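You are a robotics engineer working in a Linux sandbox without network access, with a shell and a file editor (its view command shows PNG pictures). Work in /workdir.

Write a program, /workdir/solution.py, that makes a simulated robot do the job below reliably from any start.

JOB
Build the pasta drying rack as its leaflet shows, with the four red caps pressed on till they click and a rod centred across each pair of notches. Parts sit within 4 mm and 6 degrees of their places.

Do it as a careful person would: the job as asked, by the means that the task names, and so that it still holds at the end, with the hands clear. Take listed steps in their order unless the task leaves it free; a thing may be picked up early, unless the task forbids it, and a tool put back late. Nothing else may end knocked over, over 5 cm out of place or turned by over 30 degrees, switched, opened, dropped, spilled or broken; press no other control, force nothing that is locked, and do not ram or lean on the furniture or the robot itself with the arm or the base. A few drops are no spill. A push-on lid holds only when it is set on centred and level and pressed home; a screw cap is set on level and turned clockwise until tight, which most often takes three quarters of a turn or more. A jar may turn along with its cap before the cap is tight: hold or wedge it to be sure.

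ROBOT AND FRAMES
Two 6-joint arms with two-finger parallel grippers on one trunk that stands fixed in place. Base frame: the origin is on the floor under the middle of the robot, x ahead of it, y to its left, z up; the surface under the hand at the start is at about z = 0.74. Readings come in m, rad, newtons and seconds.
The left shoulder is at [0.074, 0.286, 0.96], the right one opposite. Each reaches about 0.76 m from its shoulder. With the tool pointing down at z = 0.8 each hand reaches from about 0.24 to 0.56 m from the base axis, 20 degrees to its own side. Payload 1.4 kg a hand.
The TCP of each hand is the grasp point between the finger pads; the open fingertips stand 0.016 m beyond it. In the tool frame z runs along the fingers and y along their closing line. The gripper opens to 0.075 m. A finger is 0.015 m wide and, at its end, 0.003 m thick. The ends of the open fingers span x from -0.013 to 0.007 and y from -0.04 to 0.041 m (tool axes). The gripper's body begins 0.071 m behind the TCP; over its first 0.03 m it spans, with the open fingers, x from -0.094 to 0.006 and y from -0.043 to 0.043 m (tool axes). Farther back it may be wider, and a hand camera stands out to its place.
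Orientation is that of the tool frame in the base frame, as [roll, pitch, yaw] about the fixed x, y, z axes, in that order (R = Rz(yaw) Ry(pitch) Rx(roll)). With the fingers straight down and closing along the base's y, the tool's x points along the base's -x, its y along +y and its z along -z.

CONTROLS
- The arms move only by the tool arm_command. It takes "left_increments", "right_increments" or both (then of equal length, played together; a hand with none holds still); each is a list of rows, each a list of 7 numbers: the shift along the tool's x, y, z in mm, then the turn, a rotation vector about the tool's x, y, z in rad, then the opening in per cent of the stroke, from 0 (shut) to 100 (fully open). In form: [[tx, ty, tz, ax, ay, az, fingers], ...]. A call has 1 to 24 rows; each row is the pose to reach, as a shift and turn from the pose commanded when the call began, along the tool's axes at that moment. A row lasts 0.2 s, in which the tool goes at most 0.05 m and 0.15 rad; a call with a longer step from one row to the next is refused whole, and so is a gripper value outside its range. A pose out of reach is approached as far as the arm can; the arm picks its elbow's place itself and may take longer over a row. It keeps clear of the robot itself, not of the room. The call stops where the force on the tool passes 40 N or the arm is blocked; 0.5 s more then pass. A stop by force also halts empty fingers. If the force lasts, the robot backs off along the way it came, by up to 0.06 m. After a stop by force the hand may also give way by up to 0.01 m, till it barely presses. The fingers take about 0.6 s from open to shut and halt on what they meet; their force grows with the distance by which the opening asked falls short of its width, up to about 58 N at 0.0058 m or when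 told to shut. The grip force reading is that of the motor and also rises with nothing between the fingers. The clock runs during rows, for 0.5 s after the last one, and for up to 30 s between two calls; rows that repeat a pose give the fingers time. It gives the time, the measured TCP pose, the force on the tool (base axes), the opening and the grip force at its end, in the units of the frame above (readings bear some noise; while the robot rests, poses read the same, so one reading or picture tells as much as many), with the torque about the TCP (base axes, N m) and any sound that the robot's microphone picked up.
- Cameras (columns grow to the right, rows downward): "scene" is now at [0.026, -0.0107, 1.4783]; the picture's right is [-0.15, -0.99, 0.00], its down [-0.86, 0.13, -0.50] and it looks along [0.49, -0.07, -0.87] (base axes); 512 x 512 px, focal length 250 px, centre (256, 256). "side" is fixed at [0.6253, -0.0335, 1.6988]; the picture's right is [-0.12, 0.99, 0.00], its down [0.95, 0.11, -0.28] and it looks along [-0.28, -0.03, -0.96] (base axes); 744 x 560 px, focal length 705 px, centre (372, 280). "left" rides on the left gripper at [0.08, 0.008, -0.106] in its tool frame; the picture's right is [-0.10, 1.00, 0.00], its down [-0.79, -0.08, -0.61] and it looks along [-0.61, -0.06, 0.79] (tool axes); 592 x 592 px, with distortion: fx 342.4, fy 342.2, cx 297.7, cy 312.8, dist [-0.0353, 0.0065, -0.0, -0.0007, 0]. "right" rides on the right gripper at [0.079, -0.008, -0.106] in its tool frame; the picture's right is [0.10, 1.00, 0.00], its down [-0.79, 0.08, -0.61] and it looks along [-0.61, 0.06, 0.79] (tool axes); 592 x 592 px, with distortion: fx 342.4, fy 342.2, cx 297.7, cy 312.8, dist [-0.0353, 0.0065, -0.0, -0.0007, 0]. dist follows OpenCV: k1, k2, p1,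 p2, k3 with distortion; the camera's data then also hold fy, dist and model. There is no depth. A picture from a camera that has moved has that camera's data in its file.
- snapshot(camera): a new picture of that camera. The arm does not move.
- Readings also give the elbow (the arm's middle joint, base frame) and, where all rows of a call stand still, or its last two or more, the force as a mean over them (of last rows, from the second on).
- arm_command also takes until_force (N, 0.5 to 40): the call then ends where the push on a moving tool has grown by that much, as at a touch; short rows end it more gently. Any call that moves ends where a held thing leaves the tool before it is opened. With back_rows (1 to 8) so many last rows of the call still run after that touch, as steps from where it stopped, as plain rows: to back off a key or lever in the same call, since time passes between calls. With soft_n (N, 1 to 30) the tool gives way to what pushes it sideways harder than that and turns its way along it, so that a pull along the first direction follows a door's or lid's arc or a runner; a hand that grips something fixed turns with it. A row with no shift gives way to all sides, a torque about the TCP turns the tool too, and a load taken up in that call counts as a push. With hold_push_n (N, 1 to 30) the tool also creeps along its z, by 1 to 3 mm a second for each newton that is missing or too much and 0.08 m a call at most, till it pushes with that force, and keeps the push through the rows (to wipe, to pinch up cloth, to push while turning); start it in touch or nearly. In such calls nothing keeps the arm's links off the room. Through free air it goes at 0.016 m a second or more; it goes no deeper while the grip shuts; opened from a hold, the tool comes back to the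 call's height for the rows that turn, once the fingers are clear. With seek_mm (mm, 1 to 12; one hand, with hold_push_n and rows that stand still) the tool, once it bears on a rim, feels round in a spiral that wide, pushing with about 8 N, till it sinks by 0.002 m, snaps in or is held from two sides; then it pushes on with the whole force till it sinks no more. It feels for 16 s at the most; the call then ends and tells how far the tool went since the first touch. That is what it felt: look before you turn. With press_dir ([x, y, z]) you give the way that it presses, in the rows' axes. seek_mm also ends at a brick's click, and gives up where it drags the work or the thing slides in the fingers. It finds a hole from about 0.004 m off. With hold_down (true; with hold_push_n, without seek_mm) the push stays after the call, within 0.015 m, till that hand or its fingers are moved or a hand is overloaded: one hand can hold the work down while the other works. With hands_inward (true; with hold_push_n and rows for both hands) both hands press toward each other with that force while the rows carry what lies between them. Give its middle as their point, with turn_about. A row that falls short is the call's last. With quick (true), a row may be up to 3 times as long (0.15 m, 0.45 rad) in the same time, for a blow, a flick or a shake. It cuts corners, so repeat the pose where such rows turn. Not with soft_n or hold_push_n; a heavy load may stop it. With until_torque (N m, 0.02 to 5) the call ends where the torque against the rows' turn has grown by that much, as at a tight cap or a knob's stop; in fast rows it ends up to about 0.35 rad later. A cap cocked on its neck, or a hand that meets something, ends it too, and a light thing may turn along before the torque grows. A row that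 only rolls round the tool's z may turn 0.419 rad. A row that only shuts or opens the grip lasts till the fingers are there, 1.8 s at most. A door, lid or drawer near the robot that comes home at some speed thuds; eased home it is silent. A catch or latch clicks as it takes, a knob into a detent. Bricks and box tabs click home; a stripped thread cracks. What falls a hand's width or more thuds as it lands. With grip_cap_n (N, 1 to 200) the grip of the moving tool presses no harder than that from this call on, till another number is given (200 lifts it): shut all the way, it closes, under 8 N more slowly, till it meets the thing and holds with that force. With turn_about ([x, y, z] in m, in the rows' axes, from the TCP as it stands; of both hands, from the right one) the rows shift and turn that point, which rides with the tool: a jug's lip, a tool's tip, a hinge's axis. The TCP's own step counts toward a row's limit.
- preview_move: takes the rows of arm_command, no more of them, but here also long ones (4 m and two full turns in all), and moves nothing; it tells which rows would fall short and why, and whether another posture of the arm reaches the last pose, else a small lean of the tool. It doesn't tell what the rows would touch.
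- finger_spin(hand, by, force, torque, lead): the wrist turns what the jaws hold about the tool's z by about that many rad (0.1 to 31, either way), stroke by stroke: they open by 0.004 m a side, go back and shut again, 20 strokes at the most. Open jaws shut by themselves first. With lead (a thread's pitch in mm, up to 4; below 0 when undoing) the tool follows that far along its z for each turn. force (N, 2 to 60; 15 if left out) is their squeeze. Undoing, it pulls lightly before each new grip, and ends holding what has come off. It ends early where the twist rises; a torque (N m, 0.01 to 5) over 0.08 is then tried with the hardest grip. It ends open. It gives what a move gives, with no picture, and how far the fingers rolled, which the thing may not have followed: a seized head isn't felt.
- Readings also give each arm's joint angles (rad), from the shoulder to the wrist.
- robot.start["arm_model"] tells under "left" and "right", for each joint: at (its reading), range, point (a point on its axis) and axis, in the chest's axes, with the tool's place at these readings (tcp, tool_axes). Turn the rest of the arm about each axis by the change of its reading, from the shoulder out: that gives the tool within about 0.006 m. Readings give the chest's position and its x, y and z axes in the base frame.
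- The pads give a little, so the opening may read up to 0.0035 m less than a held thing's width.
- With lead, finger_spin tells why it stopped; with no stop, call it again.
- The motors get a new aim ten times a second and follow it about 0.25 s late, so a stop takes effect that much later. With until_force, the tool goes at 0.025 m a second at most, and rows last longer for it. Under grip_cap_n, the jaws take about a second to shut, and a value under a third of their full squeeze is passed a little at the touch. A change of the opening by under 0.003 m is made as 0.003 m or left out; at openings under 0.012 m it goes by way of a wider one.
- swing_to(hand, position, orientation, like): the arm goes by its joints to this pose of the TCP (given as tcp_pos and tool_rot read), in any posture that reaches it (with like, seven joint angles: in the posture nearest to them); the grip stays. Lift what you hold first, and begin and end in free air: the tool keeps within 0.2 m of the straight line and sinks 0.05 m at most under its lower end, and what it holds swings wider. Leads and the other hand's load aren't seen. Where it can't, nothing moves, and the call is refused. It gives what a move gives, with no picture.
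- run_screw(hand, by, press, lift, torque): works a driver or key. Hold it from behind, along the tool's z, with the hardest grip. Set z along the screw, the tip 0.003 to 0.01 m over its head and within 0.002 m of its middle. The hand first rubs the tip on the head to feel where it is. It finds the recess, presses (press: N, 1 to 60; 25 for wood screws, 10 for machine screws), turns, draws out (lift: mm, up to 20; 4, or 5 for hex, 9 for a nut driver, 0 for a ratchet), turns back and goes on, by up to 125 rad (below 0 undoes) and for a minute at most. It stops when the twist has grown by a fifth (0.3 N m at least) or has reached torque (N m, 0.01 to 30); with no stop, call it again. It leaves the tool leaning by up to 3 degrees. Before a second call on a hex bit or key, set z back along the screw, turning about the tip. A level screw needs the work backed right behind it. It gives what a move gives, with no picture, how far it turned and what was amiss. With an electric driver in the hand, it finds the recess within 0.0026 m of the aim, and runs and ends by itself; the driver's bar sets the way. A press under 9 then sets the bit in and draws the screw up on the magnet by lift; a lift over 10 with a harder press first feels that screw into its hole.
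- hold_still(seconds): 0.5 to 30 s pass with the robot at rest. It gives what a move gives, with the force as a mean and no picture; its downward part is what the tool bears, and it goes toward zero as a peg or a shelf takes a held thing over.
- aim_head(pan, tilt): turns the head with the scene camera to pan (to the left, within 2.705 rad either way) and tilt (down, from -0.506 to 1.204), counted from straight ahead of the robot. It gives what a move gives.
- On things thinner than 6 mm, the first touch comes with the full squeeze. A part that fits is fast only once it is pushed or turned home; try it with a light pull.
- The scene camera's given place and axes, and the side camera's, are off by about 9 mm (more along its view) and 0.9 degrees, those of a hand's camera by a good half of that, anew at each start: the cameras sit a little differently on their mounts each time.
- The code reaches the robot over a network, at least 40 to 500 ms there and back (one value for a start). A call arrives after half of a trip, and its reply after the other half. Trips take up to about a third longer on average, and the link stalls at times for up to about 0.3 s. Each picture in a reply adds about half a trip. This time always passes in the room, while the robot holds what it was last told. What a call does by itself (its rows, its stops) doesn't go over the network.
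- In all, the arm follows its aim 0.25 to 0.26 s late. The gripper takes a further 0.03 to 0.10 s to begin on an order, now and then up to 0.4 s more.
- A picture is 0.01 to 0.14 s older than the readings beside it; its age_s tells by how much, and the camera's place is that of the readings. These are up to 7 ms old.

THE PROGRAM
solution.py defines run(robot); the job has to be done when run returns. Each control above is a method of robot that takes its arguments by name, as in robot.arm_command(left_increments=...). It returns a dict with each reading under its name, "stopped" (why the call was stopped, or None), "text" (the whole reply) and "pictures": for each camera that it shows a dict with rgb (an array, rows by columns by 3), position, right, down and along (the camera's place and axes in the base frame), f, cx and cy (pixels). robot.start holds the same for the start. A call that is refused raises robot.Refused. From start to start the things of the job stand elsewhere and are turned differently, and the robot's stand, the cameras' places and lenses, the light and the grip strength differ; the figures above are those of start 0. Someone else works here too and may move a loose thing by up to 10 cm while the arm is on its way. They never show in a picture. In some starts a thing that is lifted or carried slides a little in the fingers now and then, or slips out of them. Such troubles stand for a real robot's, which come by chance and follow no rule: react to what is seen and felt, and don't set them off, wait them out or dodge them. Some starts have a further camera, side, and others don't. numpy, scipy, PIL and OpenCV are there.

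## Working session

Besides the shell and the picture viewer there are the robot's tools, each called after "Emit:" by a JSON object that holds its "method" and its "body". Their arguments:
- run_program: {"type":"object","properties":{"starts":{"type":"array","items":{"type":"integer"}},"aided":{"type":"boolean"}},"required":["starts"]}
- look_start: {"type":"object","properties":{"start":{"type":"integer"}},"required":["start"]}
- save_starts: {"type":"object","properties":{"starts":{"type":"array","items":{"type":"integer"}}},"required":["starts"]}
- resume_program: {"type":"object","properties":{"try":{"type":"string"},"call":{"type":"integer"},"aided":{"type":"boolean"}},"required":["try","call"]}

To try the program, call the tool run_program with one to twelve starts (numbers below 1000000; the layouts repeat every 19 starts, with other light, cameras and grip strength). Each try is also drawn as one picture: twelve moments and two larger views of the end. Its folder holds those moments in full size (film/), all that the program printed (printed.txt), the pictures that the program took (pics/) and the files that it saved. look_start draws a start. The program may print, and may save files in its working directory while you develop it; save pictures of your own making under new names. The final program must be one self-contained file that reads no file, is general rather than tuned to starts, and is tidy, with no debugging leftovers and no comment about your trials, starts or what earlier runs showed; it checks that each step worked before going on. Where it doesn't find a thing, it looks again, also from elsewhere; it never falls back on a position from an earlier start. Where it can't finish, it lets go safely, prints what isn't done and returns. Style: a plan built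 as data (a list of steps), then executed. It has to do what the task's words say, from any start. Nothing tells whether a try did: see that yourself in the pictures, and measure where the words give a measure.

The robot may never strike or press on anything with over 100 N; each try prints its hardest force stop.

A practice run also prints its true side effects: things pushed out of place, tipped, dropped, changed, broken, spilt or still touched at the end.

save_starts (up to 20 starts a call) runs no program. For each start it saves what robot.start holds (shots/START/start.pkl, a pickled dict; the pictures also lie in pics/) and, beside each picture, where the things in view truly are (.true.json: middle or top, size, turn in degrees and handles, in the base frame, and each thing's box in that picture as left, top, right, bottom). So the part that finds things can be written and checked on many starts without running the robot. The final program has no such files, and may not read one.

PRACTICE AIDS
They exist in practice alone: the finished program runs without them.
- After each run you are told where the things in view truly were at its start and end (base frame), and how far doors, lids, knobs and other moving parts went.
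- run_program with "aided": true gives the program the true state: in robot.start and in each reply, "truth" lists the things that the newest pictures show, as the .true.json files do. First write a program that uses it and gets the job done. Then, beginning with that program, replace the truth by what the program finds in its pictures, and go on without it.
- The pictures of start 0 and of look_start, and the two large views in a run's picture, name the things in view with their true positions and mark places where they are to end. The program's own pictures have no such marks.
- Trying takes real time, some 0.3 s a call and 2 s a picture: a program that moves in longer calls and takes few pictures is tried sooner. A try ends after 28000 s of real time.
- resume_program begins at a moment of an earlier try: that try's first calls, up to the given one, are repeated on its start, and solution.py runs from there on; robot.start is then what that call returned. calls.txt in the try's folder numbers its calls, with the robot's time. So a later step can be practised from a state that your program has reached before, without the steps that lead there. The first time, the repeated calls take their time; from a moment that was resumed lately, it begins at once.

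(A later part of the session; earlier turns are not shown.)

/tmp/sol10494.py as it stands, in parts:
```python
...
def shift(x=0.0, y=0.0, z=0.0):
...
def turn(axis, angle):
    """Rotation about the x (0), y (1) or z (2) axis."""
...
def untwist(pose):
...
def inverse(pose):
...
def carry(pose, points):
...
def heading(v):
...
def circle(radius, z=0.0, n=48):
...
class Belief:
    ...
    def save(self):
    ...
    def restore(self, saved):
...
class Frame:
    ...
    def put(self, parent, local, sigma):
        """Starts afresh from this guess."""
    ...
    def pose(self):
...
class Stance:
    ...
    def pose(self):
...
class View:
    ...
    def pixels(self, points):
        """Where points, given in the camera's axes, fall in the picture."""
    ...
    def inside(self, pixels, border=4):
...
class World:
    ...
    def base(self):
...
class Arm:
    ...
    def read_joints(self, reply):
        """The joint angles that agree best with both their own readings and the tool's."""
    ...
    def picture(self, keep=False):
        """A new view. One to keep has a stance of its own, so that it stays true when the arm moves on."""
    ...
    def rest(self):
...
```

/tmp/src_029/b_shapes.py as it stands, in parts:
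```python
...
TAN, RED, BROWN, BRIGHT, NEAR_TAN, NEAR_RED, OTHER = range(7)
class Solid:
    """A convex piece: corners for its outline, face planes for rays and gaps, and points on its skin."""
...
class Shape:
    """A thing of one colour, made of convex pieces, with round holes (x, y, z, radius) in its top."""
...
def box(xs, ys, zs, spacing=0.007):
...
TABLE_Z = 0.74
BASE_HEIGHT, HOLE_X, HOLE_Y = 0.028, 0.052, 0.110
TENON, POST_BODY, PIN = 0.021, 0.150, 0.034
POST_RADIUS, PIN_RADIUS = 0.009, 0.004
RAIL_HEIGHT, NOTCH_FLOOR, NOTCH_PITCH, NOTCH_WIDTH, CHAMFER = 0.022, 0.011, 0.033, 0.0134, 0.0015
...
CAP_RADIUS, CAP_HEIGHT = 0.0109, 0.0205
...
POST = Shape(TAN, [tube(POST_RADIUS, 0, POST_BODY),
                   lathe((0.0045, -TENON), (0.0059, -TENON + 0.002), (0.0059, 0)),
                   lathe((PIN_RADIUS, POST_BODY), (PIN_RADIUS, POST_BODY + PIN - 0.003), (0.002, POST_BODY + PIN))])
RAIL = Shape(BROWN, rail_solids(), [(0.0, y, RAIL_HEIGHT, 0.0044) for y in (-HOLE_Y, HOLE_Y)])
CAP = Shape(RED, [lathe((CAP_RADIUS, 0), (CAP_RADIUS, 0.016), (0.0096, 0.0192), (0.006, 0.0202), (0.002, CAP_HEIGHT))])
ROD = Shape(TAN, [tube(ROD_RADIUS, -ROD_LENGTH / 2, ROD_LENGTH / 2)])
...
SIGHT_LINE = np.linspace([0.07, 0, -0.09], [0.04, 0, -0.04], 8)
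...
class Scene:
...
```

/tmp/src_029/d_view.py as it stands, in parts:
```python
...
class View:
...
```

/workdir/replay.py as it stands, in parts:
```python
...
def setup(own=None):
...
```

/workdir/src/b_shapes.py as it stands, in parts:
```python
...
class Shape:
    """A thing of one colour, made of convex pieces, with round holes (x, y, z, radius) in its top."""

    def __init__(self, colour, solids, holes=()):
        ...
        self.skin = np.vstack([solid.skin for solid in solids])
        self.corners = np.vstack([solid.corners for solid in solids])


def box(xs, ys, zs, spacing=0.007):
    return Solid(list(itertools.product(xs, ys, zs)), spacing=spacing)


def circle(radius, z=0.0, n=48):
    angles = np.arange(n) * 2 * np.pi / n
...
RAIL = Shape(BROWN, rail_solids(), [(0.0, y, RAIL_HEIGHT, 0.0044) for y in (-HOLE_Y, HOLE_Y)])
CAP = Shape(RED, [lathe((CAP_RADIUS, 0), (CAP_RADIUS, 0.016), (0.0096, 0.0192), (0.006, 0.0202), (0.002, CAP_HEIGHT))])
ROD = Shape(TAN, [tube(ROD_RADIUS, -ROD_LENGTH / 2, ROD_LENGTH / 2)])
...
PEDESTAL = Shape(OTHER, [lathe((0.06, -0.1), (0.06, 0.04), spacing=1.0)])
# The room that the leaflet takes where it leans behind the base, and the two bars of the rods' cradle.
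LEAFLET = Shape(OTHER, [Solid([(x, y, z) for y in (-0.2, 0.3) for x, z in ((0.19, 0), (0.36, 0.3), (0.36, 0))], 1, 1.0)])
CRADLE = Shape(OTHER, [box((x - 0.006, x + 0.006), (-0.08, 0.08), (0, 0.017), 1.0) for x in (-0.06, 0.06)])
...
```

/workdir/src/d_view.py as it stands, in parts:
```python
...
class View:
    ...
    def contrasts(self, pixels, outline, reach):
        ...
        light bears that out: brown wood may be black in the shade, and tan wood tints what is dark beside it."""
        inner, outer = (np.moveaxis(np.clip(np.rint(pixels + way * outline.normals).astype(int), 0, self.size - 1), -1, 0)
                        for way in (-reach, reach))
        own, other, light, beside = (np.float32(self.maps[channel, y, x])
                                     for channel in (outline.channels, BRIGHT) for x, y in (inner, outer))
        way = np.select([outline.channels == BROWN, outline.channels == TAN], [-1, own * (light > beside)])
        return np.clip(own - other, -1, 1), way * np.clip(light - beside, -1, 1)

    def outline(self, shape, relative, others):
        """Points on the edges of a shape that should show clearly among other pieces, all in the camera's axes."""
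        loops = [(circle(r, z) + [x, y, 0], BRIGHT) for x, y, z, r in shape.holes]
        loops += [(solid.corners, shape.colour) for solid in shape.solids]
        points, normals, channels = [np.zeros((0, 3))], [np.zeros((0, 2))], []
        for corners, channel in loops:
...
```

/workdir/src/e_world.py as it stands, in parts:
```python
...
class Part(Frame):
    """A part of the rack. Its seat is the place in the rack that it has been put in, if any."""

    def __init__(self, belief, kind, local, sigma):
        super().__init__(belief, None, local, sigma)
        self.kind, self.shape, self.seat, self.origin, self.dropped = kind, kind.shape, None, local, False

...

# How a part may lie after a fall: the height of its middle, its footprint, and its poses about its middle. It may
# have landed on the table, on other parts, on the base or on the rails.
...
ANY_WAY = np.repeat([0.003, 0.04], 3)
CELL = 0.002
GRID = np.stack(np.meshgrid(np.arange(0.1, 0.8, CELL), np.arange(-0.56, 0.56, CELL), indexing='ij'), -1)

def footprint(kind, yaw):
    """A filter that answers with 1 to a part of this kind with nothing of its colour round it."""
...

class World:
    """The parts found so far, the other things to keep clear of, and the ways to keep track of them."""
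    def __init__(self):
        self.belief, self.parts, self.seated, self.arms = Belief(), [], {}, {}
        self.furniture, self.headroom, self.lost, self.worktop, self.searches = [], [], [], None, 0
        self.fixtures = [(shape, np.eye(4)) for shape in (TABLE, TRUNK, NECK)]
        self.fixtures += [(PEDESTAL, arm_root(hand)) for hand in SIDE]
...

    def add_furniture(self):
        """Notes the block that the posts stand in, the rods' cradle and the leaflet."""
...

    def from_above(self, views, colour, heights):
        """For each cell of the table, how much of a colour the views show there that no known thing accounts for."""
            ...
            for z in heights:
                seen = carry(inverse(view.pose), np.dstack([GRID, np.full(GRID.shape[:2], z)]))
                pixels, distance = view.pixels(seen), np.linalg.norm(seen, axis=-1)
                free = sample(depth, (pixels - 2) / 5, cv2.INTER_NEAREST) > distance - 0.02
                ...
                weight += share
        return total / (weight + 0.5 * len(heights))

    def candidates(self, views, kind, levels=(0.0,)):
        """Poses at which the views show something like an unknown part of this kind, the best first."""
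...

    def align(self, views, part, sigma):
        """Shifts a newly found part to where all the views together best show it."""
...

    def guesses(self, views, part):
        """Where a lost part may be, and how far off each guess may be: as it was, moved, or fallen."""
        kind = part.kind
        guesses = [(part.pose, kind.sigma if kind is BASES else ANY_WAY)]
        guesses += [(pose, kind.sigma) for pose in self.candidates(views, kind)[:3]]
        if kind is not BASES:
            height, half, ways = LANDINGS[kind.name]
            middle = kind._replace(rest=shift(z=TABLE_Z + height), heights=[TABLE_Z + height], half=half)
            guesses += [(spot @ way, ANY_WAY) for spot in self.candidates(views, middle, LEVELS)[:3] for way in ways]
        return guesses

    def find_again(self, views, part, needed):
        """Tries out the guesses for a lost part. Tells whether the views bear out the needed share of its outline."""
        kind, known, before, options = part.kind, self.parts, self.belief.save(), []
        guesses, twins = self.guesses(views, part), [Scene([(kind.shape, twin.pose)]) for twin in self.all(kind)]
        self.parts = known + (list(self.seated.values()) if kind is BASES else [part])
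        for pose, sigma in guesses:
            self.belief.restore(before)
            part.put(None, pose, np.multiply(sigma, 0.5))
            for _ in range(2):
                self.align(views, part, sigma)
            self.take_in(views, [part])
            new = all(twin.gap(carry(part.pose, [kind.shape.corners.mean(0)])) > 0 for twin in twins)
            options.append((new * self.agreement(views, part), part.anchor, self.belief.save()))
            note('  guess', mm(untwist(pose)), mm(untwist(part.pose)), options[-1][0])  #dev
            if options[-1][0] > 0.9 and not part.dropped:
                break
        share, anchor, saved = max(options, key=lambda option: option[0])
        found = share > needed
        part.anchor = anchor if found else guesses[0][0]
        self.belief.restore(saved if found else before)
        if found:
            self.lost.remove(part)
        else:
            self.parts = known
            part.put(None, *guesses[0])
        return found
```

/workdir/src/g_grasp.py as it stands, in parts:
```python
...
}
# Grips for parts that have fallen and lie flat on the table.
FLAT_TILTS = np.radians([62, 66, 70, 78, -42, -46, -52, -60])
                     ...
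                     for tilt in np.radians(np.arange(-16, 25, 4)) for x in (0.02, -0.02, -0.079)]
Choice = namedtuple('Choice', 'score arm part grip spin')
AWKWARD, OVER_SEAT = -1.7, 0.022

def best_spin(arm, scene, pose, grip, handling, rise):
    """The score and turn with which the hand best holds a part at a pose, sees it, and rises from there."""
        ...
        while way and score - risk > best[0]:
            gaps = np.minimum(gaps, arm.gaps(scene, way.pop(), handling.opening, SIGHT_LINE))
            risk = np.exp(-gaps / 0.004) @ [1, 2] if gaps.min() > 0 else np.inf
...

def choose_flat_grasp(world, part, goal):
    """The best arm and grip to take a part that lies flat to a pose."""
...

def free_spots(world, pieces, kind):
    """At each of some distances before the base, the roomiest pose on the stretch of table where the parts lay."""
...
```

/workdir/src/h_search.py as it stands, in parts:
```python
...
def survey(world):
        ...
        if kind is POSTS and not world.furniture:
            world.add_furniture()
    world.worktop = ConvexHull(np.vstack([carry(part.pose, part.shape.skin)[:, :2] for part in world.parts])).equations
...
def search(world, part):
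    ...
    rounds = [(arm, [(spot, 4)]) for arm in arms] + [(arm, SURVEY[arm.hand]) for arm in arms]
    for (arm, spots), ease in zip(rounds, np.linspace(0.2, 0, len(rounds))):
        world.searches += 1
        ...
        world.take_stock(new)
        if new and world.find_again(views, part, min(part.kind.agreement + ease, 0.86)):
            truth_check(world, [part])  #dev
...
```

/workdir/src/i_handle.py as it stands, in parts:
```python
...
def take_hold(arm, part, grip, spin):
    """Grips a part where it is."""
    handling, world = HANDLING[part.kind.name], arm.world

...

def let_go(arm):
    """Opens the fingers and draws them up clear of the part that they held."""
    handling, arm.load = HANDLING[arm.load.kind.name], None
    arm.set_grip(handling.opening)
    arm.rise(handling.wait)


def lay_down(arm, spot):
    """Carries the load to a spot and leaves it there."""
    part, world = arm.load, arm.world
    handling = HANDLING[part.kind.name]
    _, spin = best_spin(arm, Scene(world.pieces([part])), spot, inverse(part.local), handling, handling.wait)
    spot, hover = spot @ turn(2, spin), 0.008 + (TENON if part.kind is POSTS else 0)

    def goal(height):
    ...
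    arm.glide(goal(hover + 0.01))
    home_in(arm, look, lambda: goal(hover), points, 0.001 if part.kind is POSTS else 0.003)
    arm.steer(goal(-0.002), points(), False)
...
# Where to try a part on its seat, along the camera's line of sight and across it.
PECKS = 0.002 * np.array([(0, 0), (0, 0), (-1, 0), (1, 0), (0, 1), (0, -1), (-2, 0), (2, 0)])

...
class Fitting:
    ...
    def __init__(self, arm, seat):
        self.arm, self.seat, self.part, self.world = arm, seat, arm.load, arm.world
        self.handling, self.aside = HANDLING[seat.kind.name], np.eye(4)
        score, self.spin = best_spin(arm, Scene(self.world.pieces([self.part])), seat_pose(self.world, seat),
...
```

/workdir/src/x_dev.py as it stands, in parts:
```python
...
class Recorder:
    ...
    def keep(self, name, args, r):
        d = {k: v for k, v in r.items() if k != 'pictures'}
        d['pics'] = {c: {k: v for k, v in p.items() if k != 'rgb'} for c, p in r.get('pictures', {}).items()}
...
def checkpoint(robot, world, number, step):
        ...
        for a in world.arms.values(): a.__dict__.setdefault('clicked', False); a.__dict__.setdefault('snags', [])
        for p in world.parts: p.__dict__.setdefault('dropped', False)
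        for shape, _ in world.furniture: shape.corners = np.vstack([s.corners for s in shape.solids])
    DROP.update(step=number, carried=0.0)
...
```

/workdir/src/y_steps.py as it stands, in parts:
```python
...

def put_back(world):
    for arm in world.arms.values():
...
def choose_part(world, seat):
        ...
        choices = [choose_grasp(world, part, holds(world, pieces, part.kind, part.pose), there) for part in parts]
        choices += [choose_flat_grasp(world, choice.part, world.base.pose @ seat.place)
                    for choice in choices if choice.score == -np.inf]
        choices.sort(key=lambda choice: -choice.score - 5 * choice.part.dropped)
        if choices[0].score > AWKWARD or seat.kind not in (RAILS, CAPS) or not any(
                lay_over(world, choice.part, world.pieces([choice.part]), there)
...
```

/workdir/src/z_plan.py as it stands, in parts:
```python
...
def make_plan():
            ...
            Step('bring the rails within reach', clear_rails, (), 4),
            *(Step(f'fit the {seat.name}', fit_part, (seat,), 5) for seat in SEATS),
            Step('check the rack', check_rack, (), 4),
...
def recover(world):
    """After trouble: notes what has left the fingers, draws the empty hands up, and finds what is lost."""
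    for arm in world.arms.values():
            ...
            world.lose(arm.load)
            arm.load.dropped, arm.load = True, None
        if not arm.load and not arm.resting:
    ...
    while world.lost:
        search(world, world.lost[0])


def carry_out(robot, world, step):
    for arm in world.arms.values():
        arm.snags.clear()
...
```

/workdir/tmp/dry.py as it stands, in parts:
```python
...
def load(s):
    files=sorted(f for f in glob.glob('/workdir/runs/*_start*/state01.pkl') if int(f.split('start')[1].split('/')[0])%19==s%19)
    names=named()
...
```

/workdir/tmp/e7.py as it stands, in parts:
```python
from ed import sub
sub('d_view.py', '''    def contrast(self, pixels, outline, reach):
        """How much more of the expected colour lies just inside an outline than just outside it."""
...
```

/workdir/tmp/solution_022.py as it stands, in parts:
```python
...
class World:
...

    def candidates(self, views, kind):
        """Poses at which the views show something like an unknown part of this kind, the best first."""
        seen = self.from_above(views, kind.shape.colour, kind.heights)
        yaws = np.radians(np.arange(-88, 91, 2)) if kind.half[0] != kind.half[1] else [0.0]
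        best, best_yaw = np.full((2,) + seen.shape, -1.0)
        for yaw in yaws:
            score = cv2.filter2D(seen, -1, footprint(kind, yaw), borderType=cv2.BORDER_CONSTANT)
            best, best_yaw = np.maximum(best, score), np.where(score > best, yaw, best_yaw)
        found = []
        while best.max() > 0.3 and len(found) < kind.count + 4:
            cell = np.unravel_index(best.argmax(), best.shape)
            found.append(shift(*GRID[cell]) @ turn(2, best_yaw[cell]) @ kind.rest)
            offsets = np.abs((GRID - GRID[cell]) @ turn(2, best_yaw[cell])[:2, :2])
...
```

View /workdir/tmp/m.png

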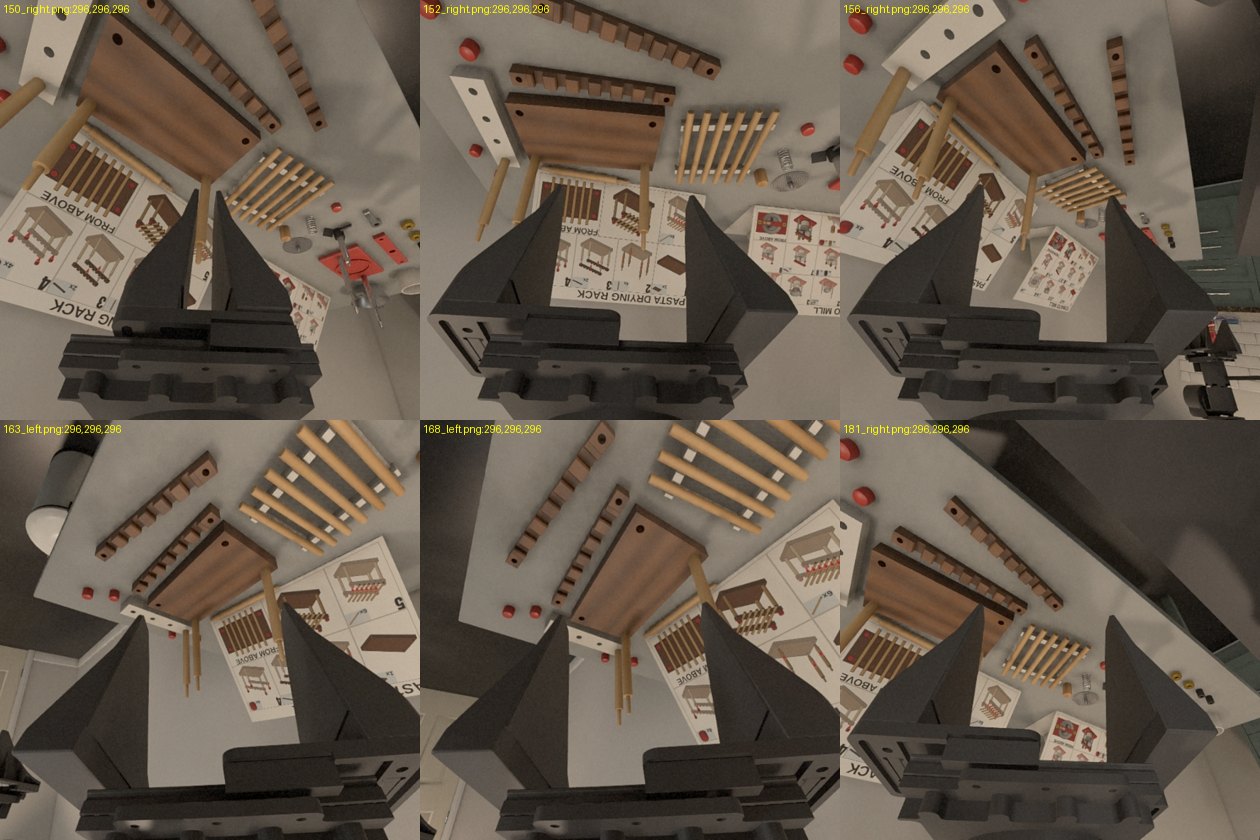

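```bash
cd /workdir && cat > tmp/t3.py <<'E'
import sys; sys.path.insert(0,'/workdir/tmp'); from fa import *
rows=[]
for RUN,step,n in (('031_start65',5,133),('031_start58',16,695)):
    G,W,views,part=at(RUN,step,n); carry,inverse=G['carry'],G['inverse']; b=W.base.pose[:3,3]; ims=[]
    for v in views[1:3]:
        im=(255*(v.rgb[...,::-1]/255.)**0.6).astype('uint8').copy()
        for dx,col in ((0.13,(255,0,0)),(0.16,(0,255,0)),(0.19,(0,0,255)),(0.22,(255,0,255))):
            P=v.pixels(carry(inverse(v.pose),[[b[0]+dx,b[1]+y,0.74] for y in np.linspace(-.2,.3,26)]))
            for p in P: cv2.circle(im,tuple(p.astype(int)),2,col,-1)
        ims.append(im)
    rows.append(np.hstack(ims))
cv2.imwrite('/workdir/tmp/m.png',np.vstack(rows))
E
OMP_NUM_THREADS=1 python3 tmp/t3.py 2>&1 | grep -v "^fit"
```

```text
(no output)
```

View /workdir/tmp/m.png

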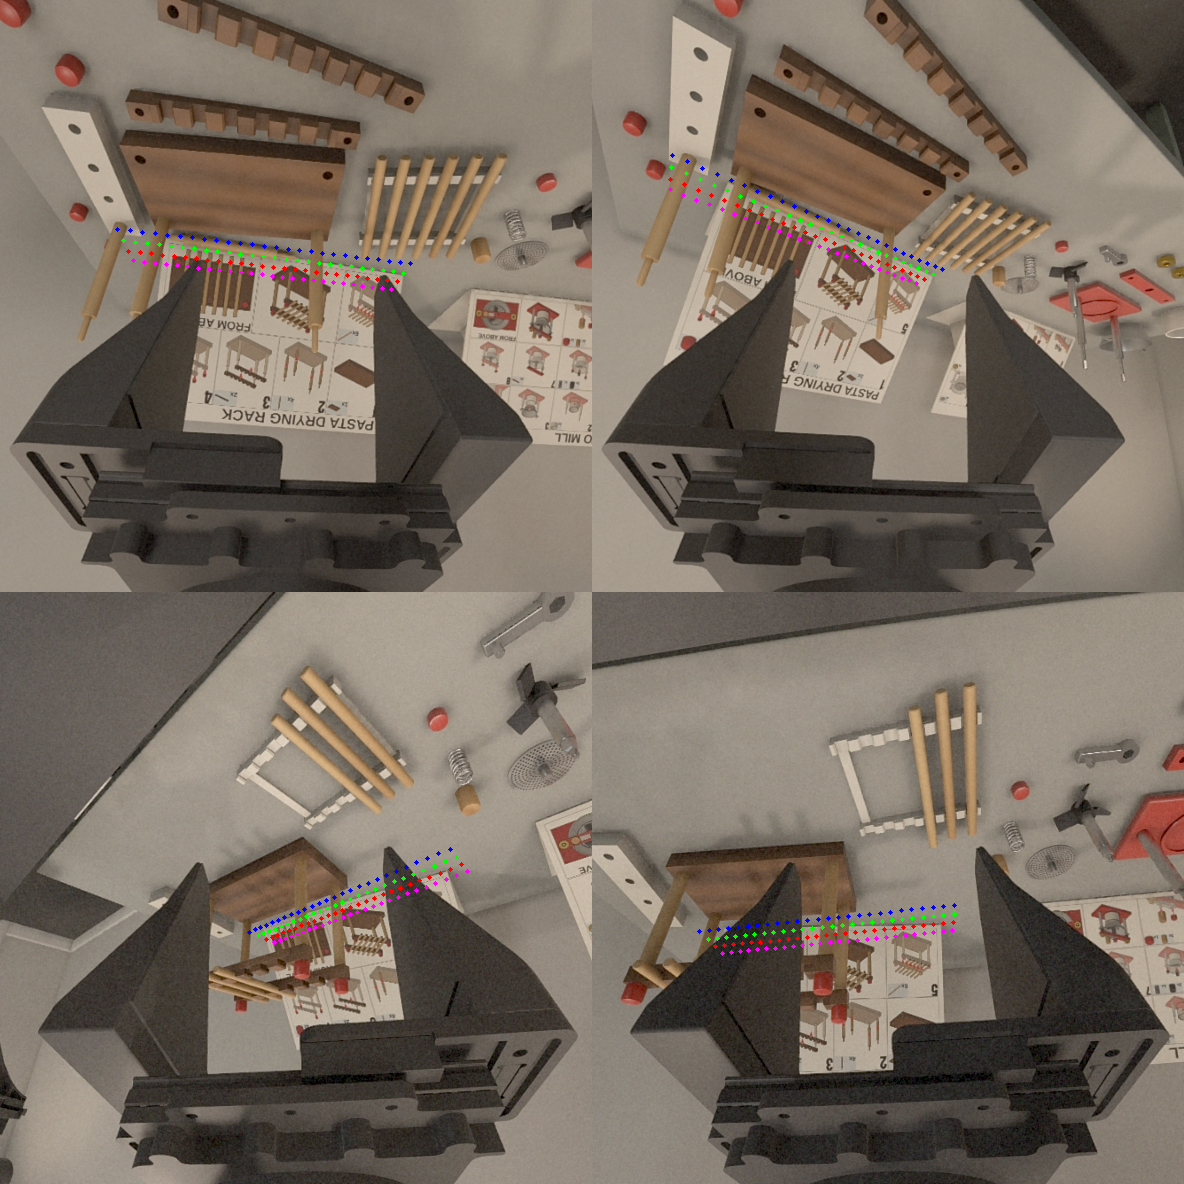

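```bash
cd /workdir && cat > tmp/t4.py <<'E'
import sys; sys.path.insert(0,'/workdir/tmp'); from st import *; import cv2,glob
ims=[]; seen=set()
for d in sorted(glob.glob('/workdir/runs/031*'))+sorted(glob.glob('/workdir/runs/029*'))+sorted(glob.glob('/workdir/runs/027*'))+sorted(glob.glob('/workdir/runs/028*')):
    RUN=d.split('/')[-1]; lay=int(RUN.split('start')[1])%19
    if lay in seen or not os.path.exists(d+'/state01.pkl'): continue
    try: G,W=load(RUN,1)
    except Exception as e: continue
    seen.add(lay); r=replay.Replay(RUN); carry,inverse=G['carry'],G['inverse']; b=W.base.pose[:3,3]
    X,Y=np.meshgrid(np.arange(0.80,0.5,-0.002),np.arange(0.32,-0.32,-0.002),indexing='ij'); P=np.dstack([X,Y+b[1],0*X+0.74]); acc=[]
    for k in sorted(r.file)[:16]:
        pic=r.reply(k)['pictures']; hand=list(pic)[0]; a=W.arms[hand]
        q=a.read_joints([r.log[j][2] for j in range(k) if 'clock' in r.log[j][2]][-1]); a.stance.q=q
        v=G['View'](pic[hand],a.cast,a.stance,a.mount,0.075); px=v.pixels(carry(inverse(v.pose),P))
        im=G['sample'](v.rgb,px); ok=v.inside(px)&(px[...,1]<330)&(im.mean(-1)>0.4*np.percentile(v.rgb,70)); im*=150/np.percentile(v.rgb,70); im[~ok]=np.nan; acc.append(im)
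    im=np.nan_to_num(np.nanmedian(acc,0)).clip(0,255).astype('uint8')[...,::-1].copy()
    for dx,col in ((0.14,(255,0,0)),(0.19,(0,0,255))):
        y=int((0.8-b[0]-dx)/0.002); im[y,::4]=col
    cv2.putText(im,'%d x=%.3f'%(lay,b[0]),(2,12),0,0.45,(0,255,255),1); ims.append(im)
ims+=[0*ims[0]]*(-len(ims)%4)
cv2.imwrite('/workdir/tmp/m.png',np.vstack([np.hstack(ims[i:i+4]) for i in range(0,len(ims),4)]))
E
OMP_NUM_THREADS=1 python3 tmp/t4.py 2>&1 | grep -v -i "warn\|nanmed"
```

```text
(no output)
```

View /workdir/tmp/m.png

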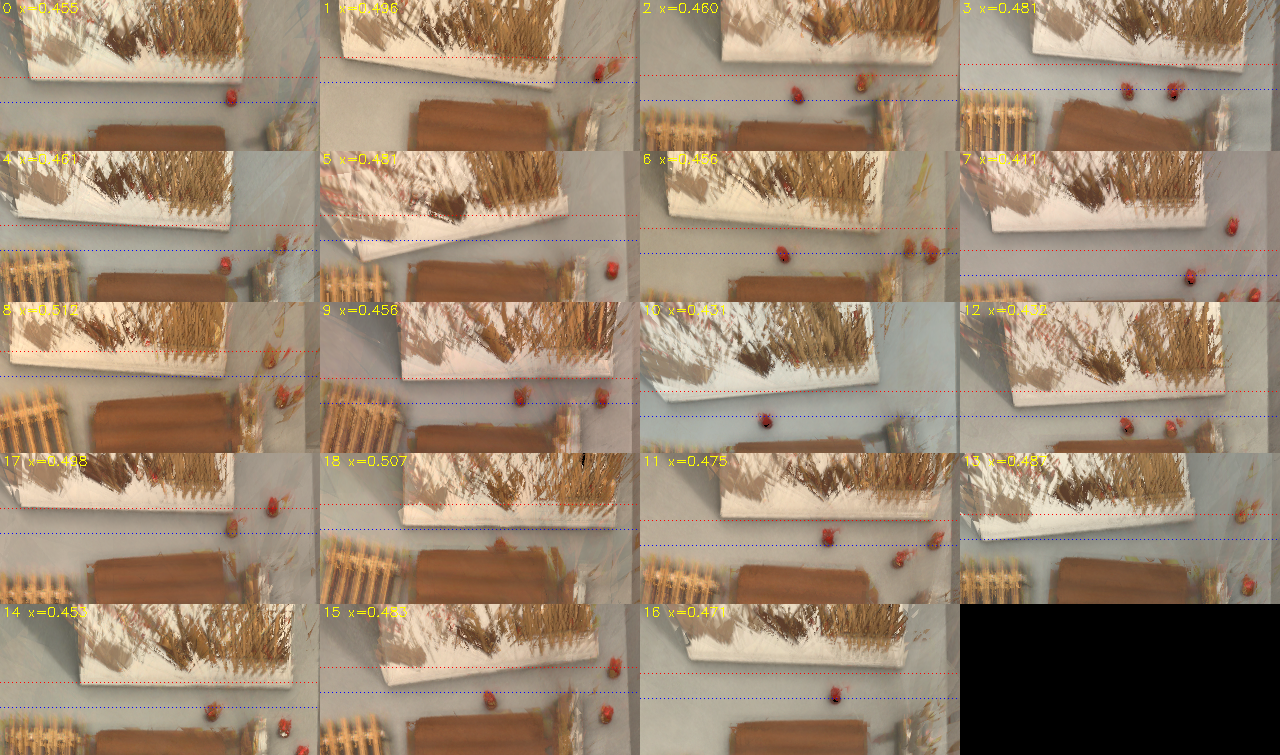

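```bash
cd /workdir && python3 - <<'E'
import sys; sys.path.insert(0,'/workdir/tmp')
from ed import sub
# shapes
sub('b_shapes.py','with round holes (x, y, z, radius) in its top."""','with round holes (x, y, z, radius) in its top or underside."""')
sub('b_shapes.py',"""        self.corners = np.vstack([solid.corners for solid in solids])
""","""        self.corners = np.vstack([solid.corners for solid in solids])
        self.middle = (self.corners.min(0) + self.corners.max(0)) / 2

    def resting(self, angle):
        \"\"\"Its pose on level ground, tipped forward by an angle, with its middle over the origin.\"\"\"
        pose = turn(1, angle) @ shift(*-self.middle)
        return shift(z=-carry(pose, self.corners)[:, 2].min()) @ pose
""")
sub('b_shapes.py',"""(0.006, 0.0202), (0.002, CAP_HEIGHT))])""","""(0.006, 0.0202), (0.002, CAP_HEIGHT))],
            [(0.0, 0.0, 0.0, PIN_RADIUS)])""")
sub('b_shapes.py',"""LEAFLET = Shape(OTHER, [Solid([(x, y, z) for y in (-0.2, 0.3) for x, z in ((0.19, 0), (0.36, 0.3), (0.36, 0))], 1, 1.0)])""",
"""LEAFLET = Shape(OTHER, [Solid([(x, y, z) for y in (-0.22, 0.22) for x, z in ((-0.006, 0), (0.16, 0.3), (0.16, 0))],
                              spacing=1.0)])""")
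sub('b_shapes.py',"# The room that the leaflet takes where it leans behind the base, and the two bars of the rods' cradle.","# The room that the leaflet takes where it leans back from its foot, and the two bars of the rods' cradle.")
sub('d_view.py',"""        loops = [(circle(r, z) + [x, y, 0], BRIGHT) for x, y, z, r in shape.holes]
""","""        loops = [(circle(r, z) + [x, y, 0], BRIGHT) for x, y, z, r in shape.holes
                 if (inverse(relative)[2, 3] - z) * (z - shape.middle[2]) > 0]
""")
sub('d_view.py',"""        inner, outer = (np.moveaxis(np.clip(np.rint(pixels + way * outline.normals).astype(int), 0, self.size - 1), -1, 0)
                        for way in (-reach, reach))
        own, other, light, beside = (np.float32(self.maps[channel, y, x])
                                     for channel in (outline.channels, BRIGHT) for x, y in (inner, outer))
""","""        sides = [np.clip(np.rint(pixels + d * outline.normals).astype(int), 0, self.size - 1) for d in (-reach, reach)]
        own, other, light, beside = (np.float32(self.maps[channel, side[..., 1], side[..., 0]])
                                     for channel in (outline.channels, BRIGHT) for side in sides)
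""")
s=open('src/e_world.py').read()
i=s.index('# How a part may lie after a fall'); j=s.index('CELL = 0.002')
s=s[:i]+'''# After a fall, a part has another footprint, lies tipped by one of some angles, and may have landed on the table, on
# other parts, on the base or on the rails. An upturned cap rests on the rim of its dome.
QUARTER, UPTURNED = np.pi / 2, 2.34
LANDINGS = {'post': ((0.085, 0.008), [POST.resting(angle) for angle in (QUARTER, -QUARTER)]),
            'rod': (RODS.half, [ROD.resting(QUARTER)]),
            'rail': (RAILS.half, [RAIL.resting(k * QUARTER) for k in range(4)]),
            'cap': (CAPS.half, [CAP.resting(0.0)] + [turn(2, k * QUARTER / 2) @ CAP.resting(angle)
                                                     for angle in (QUARTER, UPTURNED) for k in range(8)])}
LEVELS = TABLE_Z + np.array([0.0, 0.014, BASE_HEIGHT, BASE_HEIGHT + POST_BODY + RAIL_HEIGHT])

'''+s[j:]
i=s.index('def footprint'); j=s.index('class World')
s=s[:i]+'''def footprint(half, border, yaw):
    """A filter that answers with 1 to a patch of this size with nothing like it in the border round it."""
    reach = int((np.hypot(*half) + border) / CELL) + 1
    spots = np.stack(np.meshgrid(*[np.arange(-reach, reach + 1) * CELL] * 2, indexing='ij'), -1)
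    outside = (np.abs(spots @ turn(2, yaw)[:2, :2]) - half).max(-1)
    inner, outer = outside < 0, (outside > border / 3) & (outside < border)
    return (inner / inner.sum() - outer / outer.sum()).astype(np.float32)


def patches(layers, half, border):
    """The poses of patches of a size, the clearest first, in maps of the table that are given by their levels."""
    best, best_yaw, best_level = np.full((3,) + GRID.shape[:2], -1.0)
    for yaw in np.radians(np.arange(-88, 91, 2)) if half[0] != half[1] else [0.0]:
        for level, layer in layers.items():
            score = cv2.filter2D(layer, -1, footprint(half, border, yaw), borderType=cv2.BORDER_CONSTANT)
            better = score > best
            best[better], best_yaw[better], best_level[better] = score[better], yaw, level
    found = []
    while best.max() > 0.3 and len(found) < 10:
        cell = np.unravel_index(best.argmax(), best.shape)
        found.append(shift(*GRID[cell], best_level[cell]) @ turn(2, best_yaw[cell]))
        offsets = np.abs((GRID - GRID[cell]) @ turn(2, best_yaw[cell])[:2, :2])
        best[(offsets < np.multiply(half, 1.5) + 0.01).all(-1)] = -1
    return found


def cells(view, z):
    """The table's cells at a height, in a camera's axes."""
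    return carry(inverse(view.pose), np.dstack([GRID, np.full(GRID.shape[:2], z)]))


'''+s[j:]
i=s.index('    def add_furniture'); j=s.index('    def from_above')
s=s[:i]+'''    def find_leaflet(self, views):
        """The leaflet's pose, by the long edge that its white foot makes on the table behind the base."""
        lights = (sample(view.maps[BRIGHT], view.pixels(cells(view, TABLE_Z))) for view in views)
        edge = sum(np.clip(np.roll(light, -2, 0) - np.roll(light, 2, 0), -0.3, 0.3) for light in lights)
        feet = patches({TABLE_Z: edge * (GRID[..., 0] > self.base.pose[0, 3] + 0.1)}, (0.003, 0.215), 0.015)
        if not feet:
            raise Trouble('the leaflet is not seen')
        return feet[0]

    def add_furniture(self, views):
        """Notes the block that the posts stand in, the rods' cradle and the leaflet. Left of the cradle lies another
        kit, whose parts are not to be taken for the rack's."""
        feet = np.array([post.pose[:3, 3] for post in self.all(POSTS)])
        row = np.linalg.svd(feet - feet.mean(0))[2][0]
        block = box((-0.108, 0.108), (-0.022, 0.022), (TABLE_Z - POSTS.rest[2, 3], 0), 1.0)
        rods = np.median([rod.pose for rod in self.all(RODS)], 0)
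        self.furniture = [(Shape(OTHER, [block]), shift(*feet.mean(0)) @ turn(2, heading(row))),
                          (CRADLE, shift(*rods[:2, 3], TABLE_Z) @ turn(2, heading(rods[:, 2]))),
                          (LEAFLET, self.find_leaflet(views))]
        self.ours = (GRID - rods[:2, 3]) @ rods[:2, 1] < 0.1

'''+s[j:]
i=s.index('    def candidates'); j=s.index('    def align')
s=s[:i]+'''    def candidates(self, views, kind):
        """Poses at which the views show something like an unknown part of this kind, the best first."""
        layers = {0.0: self.from_above(views, kind.shape.colour, kind.heights)}
        return [spot @ kind.rest for spot in patches(layers, kind.half, kind.border)]

    def landings(self, views, kind):
        """Poses in which such a part may have come to lie where the views show its colour."""
        (half, ways), height = LANDINGS[kind.name], min(kind.shape.corners[:, 0].max(), 0.01)
        layers = {level: self.from_above(views, kind.shape.colour, [level + height]) for level in LEVELS}
        return [spot @ way for spot in patches(layers, half, kind.border)[:3] for way in ways]

'''+s[j:]
i=s.index('    def guesses')
s=s[:i]+'''    def guesses(self, views, part):
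        """Where a lost part may be, how far off each guess may be, and whether it means a fall. A rail on the base
        does not stand out by its colour."""
        kind, any_way = part.kind, np.repeat([0.003, 0.003 / np.abs(part.shape.corners).max() + 0.02], 3)
        guesses = [(part.pose, kind.sigma if kind is BASES else any_way, False)]
        guesses += [(pose, kind.sigma, False) for pose in self.candidates(views, kind)[:3]]
        if kind is RAILS:
            guesses += [(self.base.pose @ shift(x), kind.sigma, False) for x in np.linspace(-0.056, 0.056, 9)]
        if kind is not BASES:
            guesses += [(pose, any_way, True) for pose in self.landings(views, kind)]
        return guesses

    def find_again(self, views, part, needed):
        """Tries out the guesses for a lost part. Tells whether the views bear out the needed share of its outline."""
        kind, known, before, options = part.kind, self.parts, self.belief.save(), []
        guesses = self.guesses(views, part)
        taken = Scene([(twin.shape, twin.pose) for twin in self.all(kind)] + self.fixtures)
        self.parts = known + (list(self.seated.values()) if kind is BASES else [part])
        for pose, sigma, fallen in guesses:
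            self.belief.restore(before)
            part.put(None, pose, np.multiply(sigma, 0.5))
            for _ in range(2):
                self.align(views, part, sigma)
            self.take_in(views, [part])
            share = self.agreement(views, part) * (taken.gap(carry(part.pose, [part.shape.middle])) > 0.002)
            options.append((share - 0.03 * fallen, fallen, part.anchor, self.belief.save()))
            note('  guess', mm(untwist(pose)), mm(untwist(part.pose)), options[-1][0])  #dev
            if share > 0.92 and not fallen and not part.fallen:
                break
        share, fallen, anchor, saved = max(options, key=lambda option: option[0])
        self.belief.restore(saved if share > needed else before)
        if share > needed:
            part.anchor, part.fallen = anchor, part.fallen or fallen
            self.lost.remove(part)
        else:
            self.parts = known
            part.put(None, *guesses[0][:2])
        return share > needed
'''
open('src/e_world.py','w').write(s)
sub('e_world.py',"self.origin, self.dropped =","self.origin, self.fallen =")
sub('e_world.py','''"""A part of the rack. Its seat is the place in the rack that it has been put in, if any."""''','''"""A part of the rack. Its seat is the place in the rack that it has been put in, if any, and its origin the pose
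    that it was last picked up from."""''')
sub('e_world.py',"""                seen = carry(inverse(view.pose), np.dstack([GRID, np.full(GRID.shape[:2], z)]))
""","""                seen = cells(view, z)
""")
sub('e_world.py',"return total / (weight + 0.5 * len(heights))","return self.ours * total / (weight + 0.5 * len(heights))")
sub('e_world.py',"""        self.furniture, self.headroom, self.lost, self.worktop, self.searches = [], [], [], None, 0
""","""        self.furniture, self.headroom, self.lost, self.searches = [], [], [], 0
        self.worktop, self.ours = None, True
""")
sub('h_search.py',"world.add_furniture()","world.add_furniture(views)")
sub('h_search.py',"for (arm, spots), ease in zip(rounds, np.linspace(0.2, 0, len(rounds))):","for (arm, spots), needed in zip(rounds, np.linspace(0.74, 0.58, len(rounds))):")
sub('h_search.py',"min(part.kind.agreement + ease, 0.86)","needed")

s=open('src/g_grasp.py').read()
i=s.index('# Grips for parts that have fallen'); j=s.index('Choice = ')
s=s[:i]+'''

def flat_grips(heights, depths, angles):
    """Grips at some heights of a round part that lies tipped by an angle, the fingertips so deep beyond its axis."""
    return [shift(z=height) @ turn(1, -angle) @ fingers_down_to(-depth, tilt)
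            for height, depth, angle, tilt in itertools.product(heights, depths, angles, TILTS)]


# A part that has fallen is taken with the fingers less far apart, and by other grips if it lies flat.
FLAT_GRIPS = {'post': flat_grips((0.02, 0.06, 0.1), (0.0065, 0.003), (QUARTER, -QUARTER)),
              'rail': [fingers_down_to(NOTCH_FLOOR + 0.001, tilt + side * QUARTER, -side * 0.003)
                       for side in (-1, 1) for tilt in TILTS if side * tilt <= 0],
              'cap': flat_grips((0.011, 0.014), [0.0075], (QUARTER, -QUARTER, UPTURNED, -UPTURNED)),
              'rod': flat_grips((0.02, -0.02, -0.079), [0.004], [QUARTER])}
FALLEN = {name: handling._replace(opening=min(handling.opening, handling.width + 0.01), grips=FLAT_GRIPS[name])
          for name, handling in HANDLING.items()}
'''+s[j:]
i=s.index('def choose_flat_grasp'); j=s.index('def free_spots')
s=s[:i]+s[j:]
s+='''

def flat_holds(world, part, pose):
    """The ways to take a fallen part from a pose. A grip counts the less, the less of the pads lies on the part."""
    handling, scene = FALLEN[part.kind.name], Scene(world.pieces([part]) + [(part.shape, pose)])
    for arm, grip in itertools.product(world.arms.values(), handling.grips):
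        score, spin = best_spin(arm, scene, pose, grip, handling, handling.wait)
        if score > -np.inf:
            yield Choice(score - 150 * abs(carry(grip, [-0.003, 0, 0.008])[0]), arm, part, grip, spin)


def choose_flat_grasp(world, part, pose, goal):
    """The best arm and grip to take a fallen part from a pose to a goal in the rack."""
    handling, scene = FALLEN[part.kind.name], Scene(world.pieces([part]))
    best = Choice(-np.inf, None, part, None, 0.0)
    for choice in sorted(flat_holds(world, part, pose), key=lambda choice: -choice.score):
        if choice.score > best.score:
            score = choice.score + best_spin(choice.arm, scene, goal, choice.grip, handling, handling.depth + OVER_SEAT)[0]
            best = choice._replace(score=score) if score > best.score else best
    return best


def choose_turnover(world, part, goal):
    """A grasp of a fallen part and a pose to let it go in, from which it settles upright or better placed for its
    goal. Gives None where no such move is worth its while."""
    handling, scene, shape = FALLEN[part.kind.name], Scene(world.pieces([part])), part.shape
    stands, random, options = part.kind in (RAILS, CAPS), np.random.default_rng(world.searches), []

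    def promise(pose):
        return max(choose_flat_grasp(world, part, pose, goal).score, -9) + 6 * stands * pose[2, 2]

    leans = np.radians([22, 70, 90] if stands else [90])
    pairs = [(choice, lean) for choice in flat_holds(world, part, part.pose) for lean in np.r_[leans, -leans]
             if -0.46 < (turn(1, lean) @ choice.grip)[0, 2] < 0.73 and (turn(1, lean) @ choice.grip)[2, 2] < 0]
    spots = [world.base.pose @ shift(x, y, -BASE_HEIGHT) for x in np.arange(-0.101, 0.25 - world.base.pose[0, 3], -0.015)
             for y in np.arange(-0.2, 0.15, 0.04)] + [world.base.pose] * 10
    for number in random.permutation(len(pairs) * len(spots))[:600]:
        (choice, lean), spot = pairs[number % len(pairs)], spots[number // len(pairs)]
        held, settled = shape.resting(lean), shape.resting(np.round(lean / QUARTER) * QUARTER)
        skin = carry(inverse(choice.grip), shape.skin[carry(held, shape.skin)[:, 2] > 0.008])
        score, spin = best_spin(choice.arm, scene, spot, held @ choice.grip, handling, handling.wait, skin)
        options.append((choice.score + score, choice, spot @ turn(2, spin) @ held, spot @ turn(2, spin) @ settled))
    options = sorted((option for option in options if option[0] > -np.inf),
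                     key=lambda option: -option[0] - 6 * stands * option[3][2, 2])
    options = [(promise(part.pose), None, None)] + [
        (score + promise(settled), choice, held) for score, choice, held, settled in options[:6]]
    note('  turnover', len(pairs), [round(option[0], 1) for option in options])  #dev
    return max(options, key=lambda option: option[0])[1:]
'''
s=s.replace("def best_spin(arm, scene, pose, grip, handling, rise):","def best_spin(arm, scene, pose, grip, handling, rise, extra=SIGHT_LINE):").replace("handling.opening, SIGHT_LINE))","handling.opening, extra))")
s=s.replace('''def best_spin(''','''def handling_of(part):
    return (FALLEN if part.fallen else HANDLING)[part.kind.name]


def best_spin(''')
open('src/g_grasp.py','w').write(s)

sub('i_handle.py',"handling, world = HANDLING[part.kind.name], arm.world","handling, world = handling_of(part), arm.world")
sub('i_handle.py',"handling, arm.load = HANDLING[arm.load.kind.name], None","handling, arm.load = handling_of(arm.load), None")
sub('i_handle.py',"self.handling, self.aside = HANDLING[seat.kind.name], np.eye(4)","self.handling, self.aside = handling_of(arm.load), np.eye(4)")
sub('i_handle.py','''def lay_down(arm, spot):
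    """Carries the load to a spot and leaves it there."""
    part, world = arm.load, arm.world
    handling = HANDLING[part.kind.name]
''','''def release_at(arm, spot):
    """Carries the load to a spot and lets it go there."""
    part, world, handling = arm.load, arm.world, handling_of(arm.load)
''')
sub('i_handle.py','''    spot, hover = spot @ turn(2, spin), 0.008 + (TENON if part.kind is POSTS else 0)
''','''    spot, in_hole = spot @ turn(2, spin), part.kind is POSTS and spot[2, 2] > 0.9
    hover = 0.008 + TENON * in_hole
''')
sub('i_handle.py',"0.001 if part.kind is POSTS else 0.003)","0.001 if in_hole else 0.003)")
sub('i_handle.py','''    let_go(arm)
    if not world.track(arm.picture(), [part]).get(part):
''','''    let_go(arm)


def lay_down(arm, spot):
    """Leaves the load on a spot, and looks whether it has stayed there."""
    part, world = arm.load, arm.world
    release_at(arm, spot)
    if not world.track(arm.picture(), [part]).get(part):
''')
sub('i_handle.py',"""PECKS = 0.002 * np.array([(0, 0), (0, 0), (-1, 0), (1, 0), (0, 1), (0, -1), (-2, 0), (2, 0)])""",
"""PECKS = 0.002 * np.array([(0, 0)] + sorted(itertools.product((0, -1, 1, -2, 2), (0, 1, -1)),
                                           key=lambda peck: np.hypot(peck[0], 1.2 * peck[1])))""")
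sub('y_steps.py',"""        choices += [choose_flat_grasp(world, choice.part, world.base.pose @ seat.place)
                    for choice in choices if choice.score == -np.inf]
        choices.sort(key=lambda choice: -choice.score - 5 * choice.part.dropped)
""","""        choices += [choose_flat_grasp(world, choice.part, choice.part.pose, world.base.pose @ seat.place)
                    for choice in choices if choice.part.fallen and choice.score == -np.inf]
        choices.sort(key=lambda choice: -choice.score - 5 * choice.part.fallen)
""")
sub('y_steps.py',"""def put_back(world):""",'''def turn_over(world, part):
    """Stands a fallen rail or cap up again, or brings a fallen post or rod within reach if it is not."""
    seat = next(seat for seat in seats_for(part.kind) if seat.name not in world.seated)
    for _ in range(3):
        if part.kind in (RAILS, CAPS) and part.pose[2, 2] > 0.9:
            return
        choice, spot = choose_turnover(world, part, world.base.pose @ seat.place)
        if not choice:
            return
        note(' turn over', describe(choice), mm(untwist(spot)))  #dev
        take_hold(*choice[1:])
        lift(choice.arm)
        release_at(choice.arm, spot)
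        world.lose(part)
        search(world, part)


def put_back(world):''')
sub('z_plan.py',"arm.load.dropped, arm.load","arm.load.fallen, arm.load")
sub('z_plan.py',"""        search(world, world.lost[0])
""","""        search(world, world.lost[0])
    for part in list(world.parts):
        if part.fallen and not part.seat and not any(arm.load for arm in world.arms.values()):
            turn_over(world, part)
""")
sub('z_plan.py',"draws the empty hands up, and finds what is lost.","draws the empty hands up, finds what is lost and turns over\n    what has fallen.")
sub('z_plan.py',"(seat,), 5)","(seat,), 6)")
sub('x_dev.py',"setdefault('dropped', False)","setdefault('fallen', p.__dict__.get('dropped', False))")
sub('x_dev.py',"""        for shape, _ in world.furniture""","""        world.__dict__.setdefault('ours', True)
        for shape, _ in world.furniture""")
E
grep -n "ANY_WAY\|QUARTERS" src/*.py; cat > tmp/sv.py <<'E'
"""survey replays with the present source"""
import sys,os; sys.path.insert(0,'/workdir'); import replay,numpy as np,time
replay.setup(); G=replay.G
for RUN in sys.argv[1:]:
    L=[]; G['note']=lambda *a:L.append(a); got=[]; ck=G['checkpoint']
    def c(robot,world,number,step):
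        got.append(world); return ck(robot,world,number,step)
    G['checkpoint']=c; t=time.time(); replay.play(RUN,0,1); G['checkpoint']=ck; W=got[-1]
    l=W.furniture[2][1] if W.furniture else np.eye(4); b=W.base.pose
    print(RUN,int(RUN.split('start')[1])%19,len(W.parts),'leaflet',(l-b)[:2,3].round(3),round(np.degrees(G['heading'](l[:,0]))),'cap gap',round(min(G['Scene']([W.furniture[2]]).gap(G['carry'](p.pose,p.shape.skin),1) for p in W.parts),3),[min(s for _,s in a[1:]) for a in L if a[0] in('rail','rod','post','cap')],[a for a in L if 'Trace' in str(a[0]) or 'TROUBLE' in str(a[0])],round(time.time()-t),flush=True)
E
export OMP_NUM_THREADS=1; (python3 tmp/sv.py 031_start5{7,8,9} 031_start6{0,1,2,3,4,5,6} > /tmp/a.txt 2>&1 & python3 tmp/sv.py 029_start{48,50,55,56} 027_start{11,13,14,15,16} > /tmp/b.txt 2>&1; wait); cat /tmp/a.txt /tmp/b.txt | cut -c1-300
```

```text
031_start57 0 17 leaflet [0.183 0.047] 0 cap gap 0.022 [0.88, 0.79, 0.72, 0.98] [] 30
031_start58 1 17 leaflet [0.156 0.06 ] -8 cap gap 0.053 [0.87, 0.8, 0.69, 0.99] [] 29
031_start59 2 17 leaflet [ 0.216 -0.06 ] 0 cap gap 0.032 [0.87, 0.75, 0.67, 0.98] [] 29
031_start60 3 17 leaflet [ 0.194 -0.035] -6 cap gap 0.039 [0.85, 0.8, 0.69, 0.97] [] 30
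031_start61 4 17 leaflet [0.195 0.08 ] -4 cap gap 0.054 [0.86, 0.82, 0.69, 0.98] [] 31
031_start62 5 17 leaflet [0.145 0.034] 12 cap gap 0.022 [0.88, 0.75, 0.66, 0.98] [] 33
031_start63 6 17 leaflet [0.198 0.053] -4 cap gap 0.043 [0.87, 0.77, 0.7, 0.99] [] 31
031_start64 7 17 leaflet [0.233 0.037] 2 cap gap 0.027 [0.85, 0.77, 0.74, 0.99] [] 32
031_start65 8 17 leaflet [0.152 0.087] -4 cap gap 0.044 [0.9, 0.73, 0.7, 0.99] [] 32
031_start66 9 17 leaflet [ 0.192 -0.051] 0 cap gap 0.028 [0.87, 0.75, 0.7, 0.98] [] 29
029_start48 10 17 leaflet [0.189 0.059] 6 cap gap 0.041 [0.85, 0.81, 0.7, 0.97] [] 30
029_start50 12 17 leaflet [0.172 0.006] 4 cap gap 0.039 [0.87, 0.81, 0.69, 0.97] [] 27
029_start55 17 17 leaflet [0.189 0.073] -2 cap gap 0.02 [0.87, 0.8, 0.71, 0.98] [] 28
029_start56 18 17 leaflet [ 0.147 -0.062] 0 cap gap 0.03 [0.88, 0.8, 0.7, 0.98] [] 30
027_start11 11 17 leaflet [ 0.197 -0.053] 0 cap gap 0.03 [0.85, 0.76, 0.71, 0.96] [] 30
027_start13 13 17 leaflet [0.159 0.065] 6 cap gap 0.045 [0.9, 0.81, 0.72, 0.99] [] 31
027_start14 14 17 leaflet [ 0.185 -0.046] 0 cap gap 0.041 [0.85, 0.81, 0.67, 0.99] [] 33
027_start15 15 17 leaflet [ 0.183 -0.025] 8 cap gap 0.018 [0.88, 0.74, 0.68, 0.99] [] 33
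027_start16 16 17 leaflet [0.21  0.003] -2 cap gap 0.047 [0.89, 0.76, 0.63, 0.92] [] 30
```

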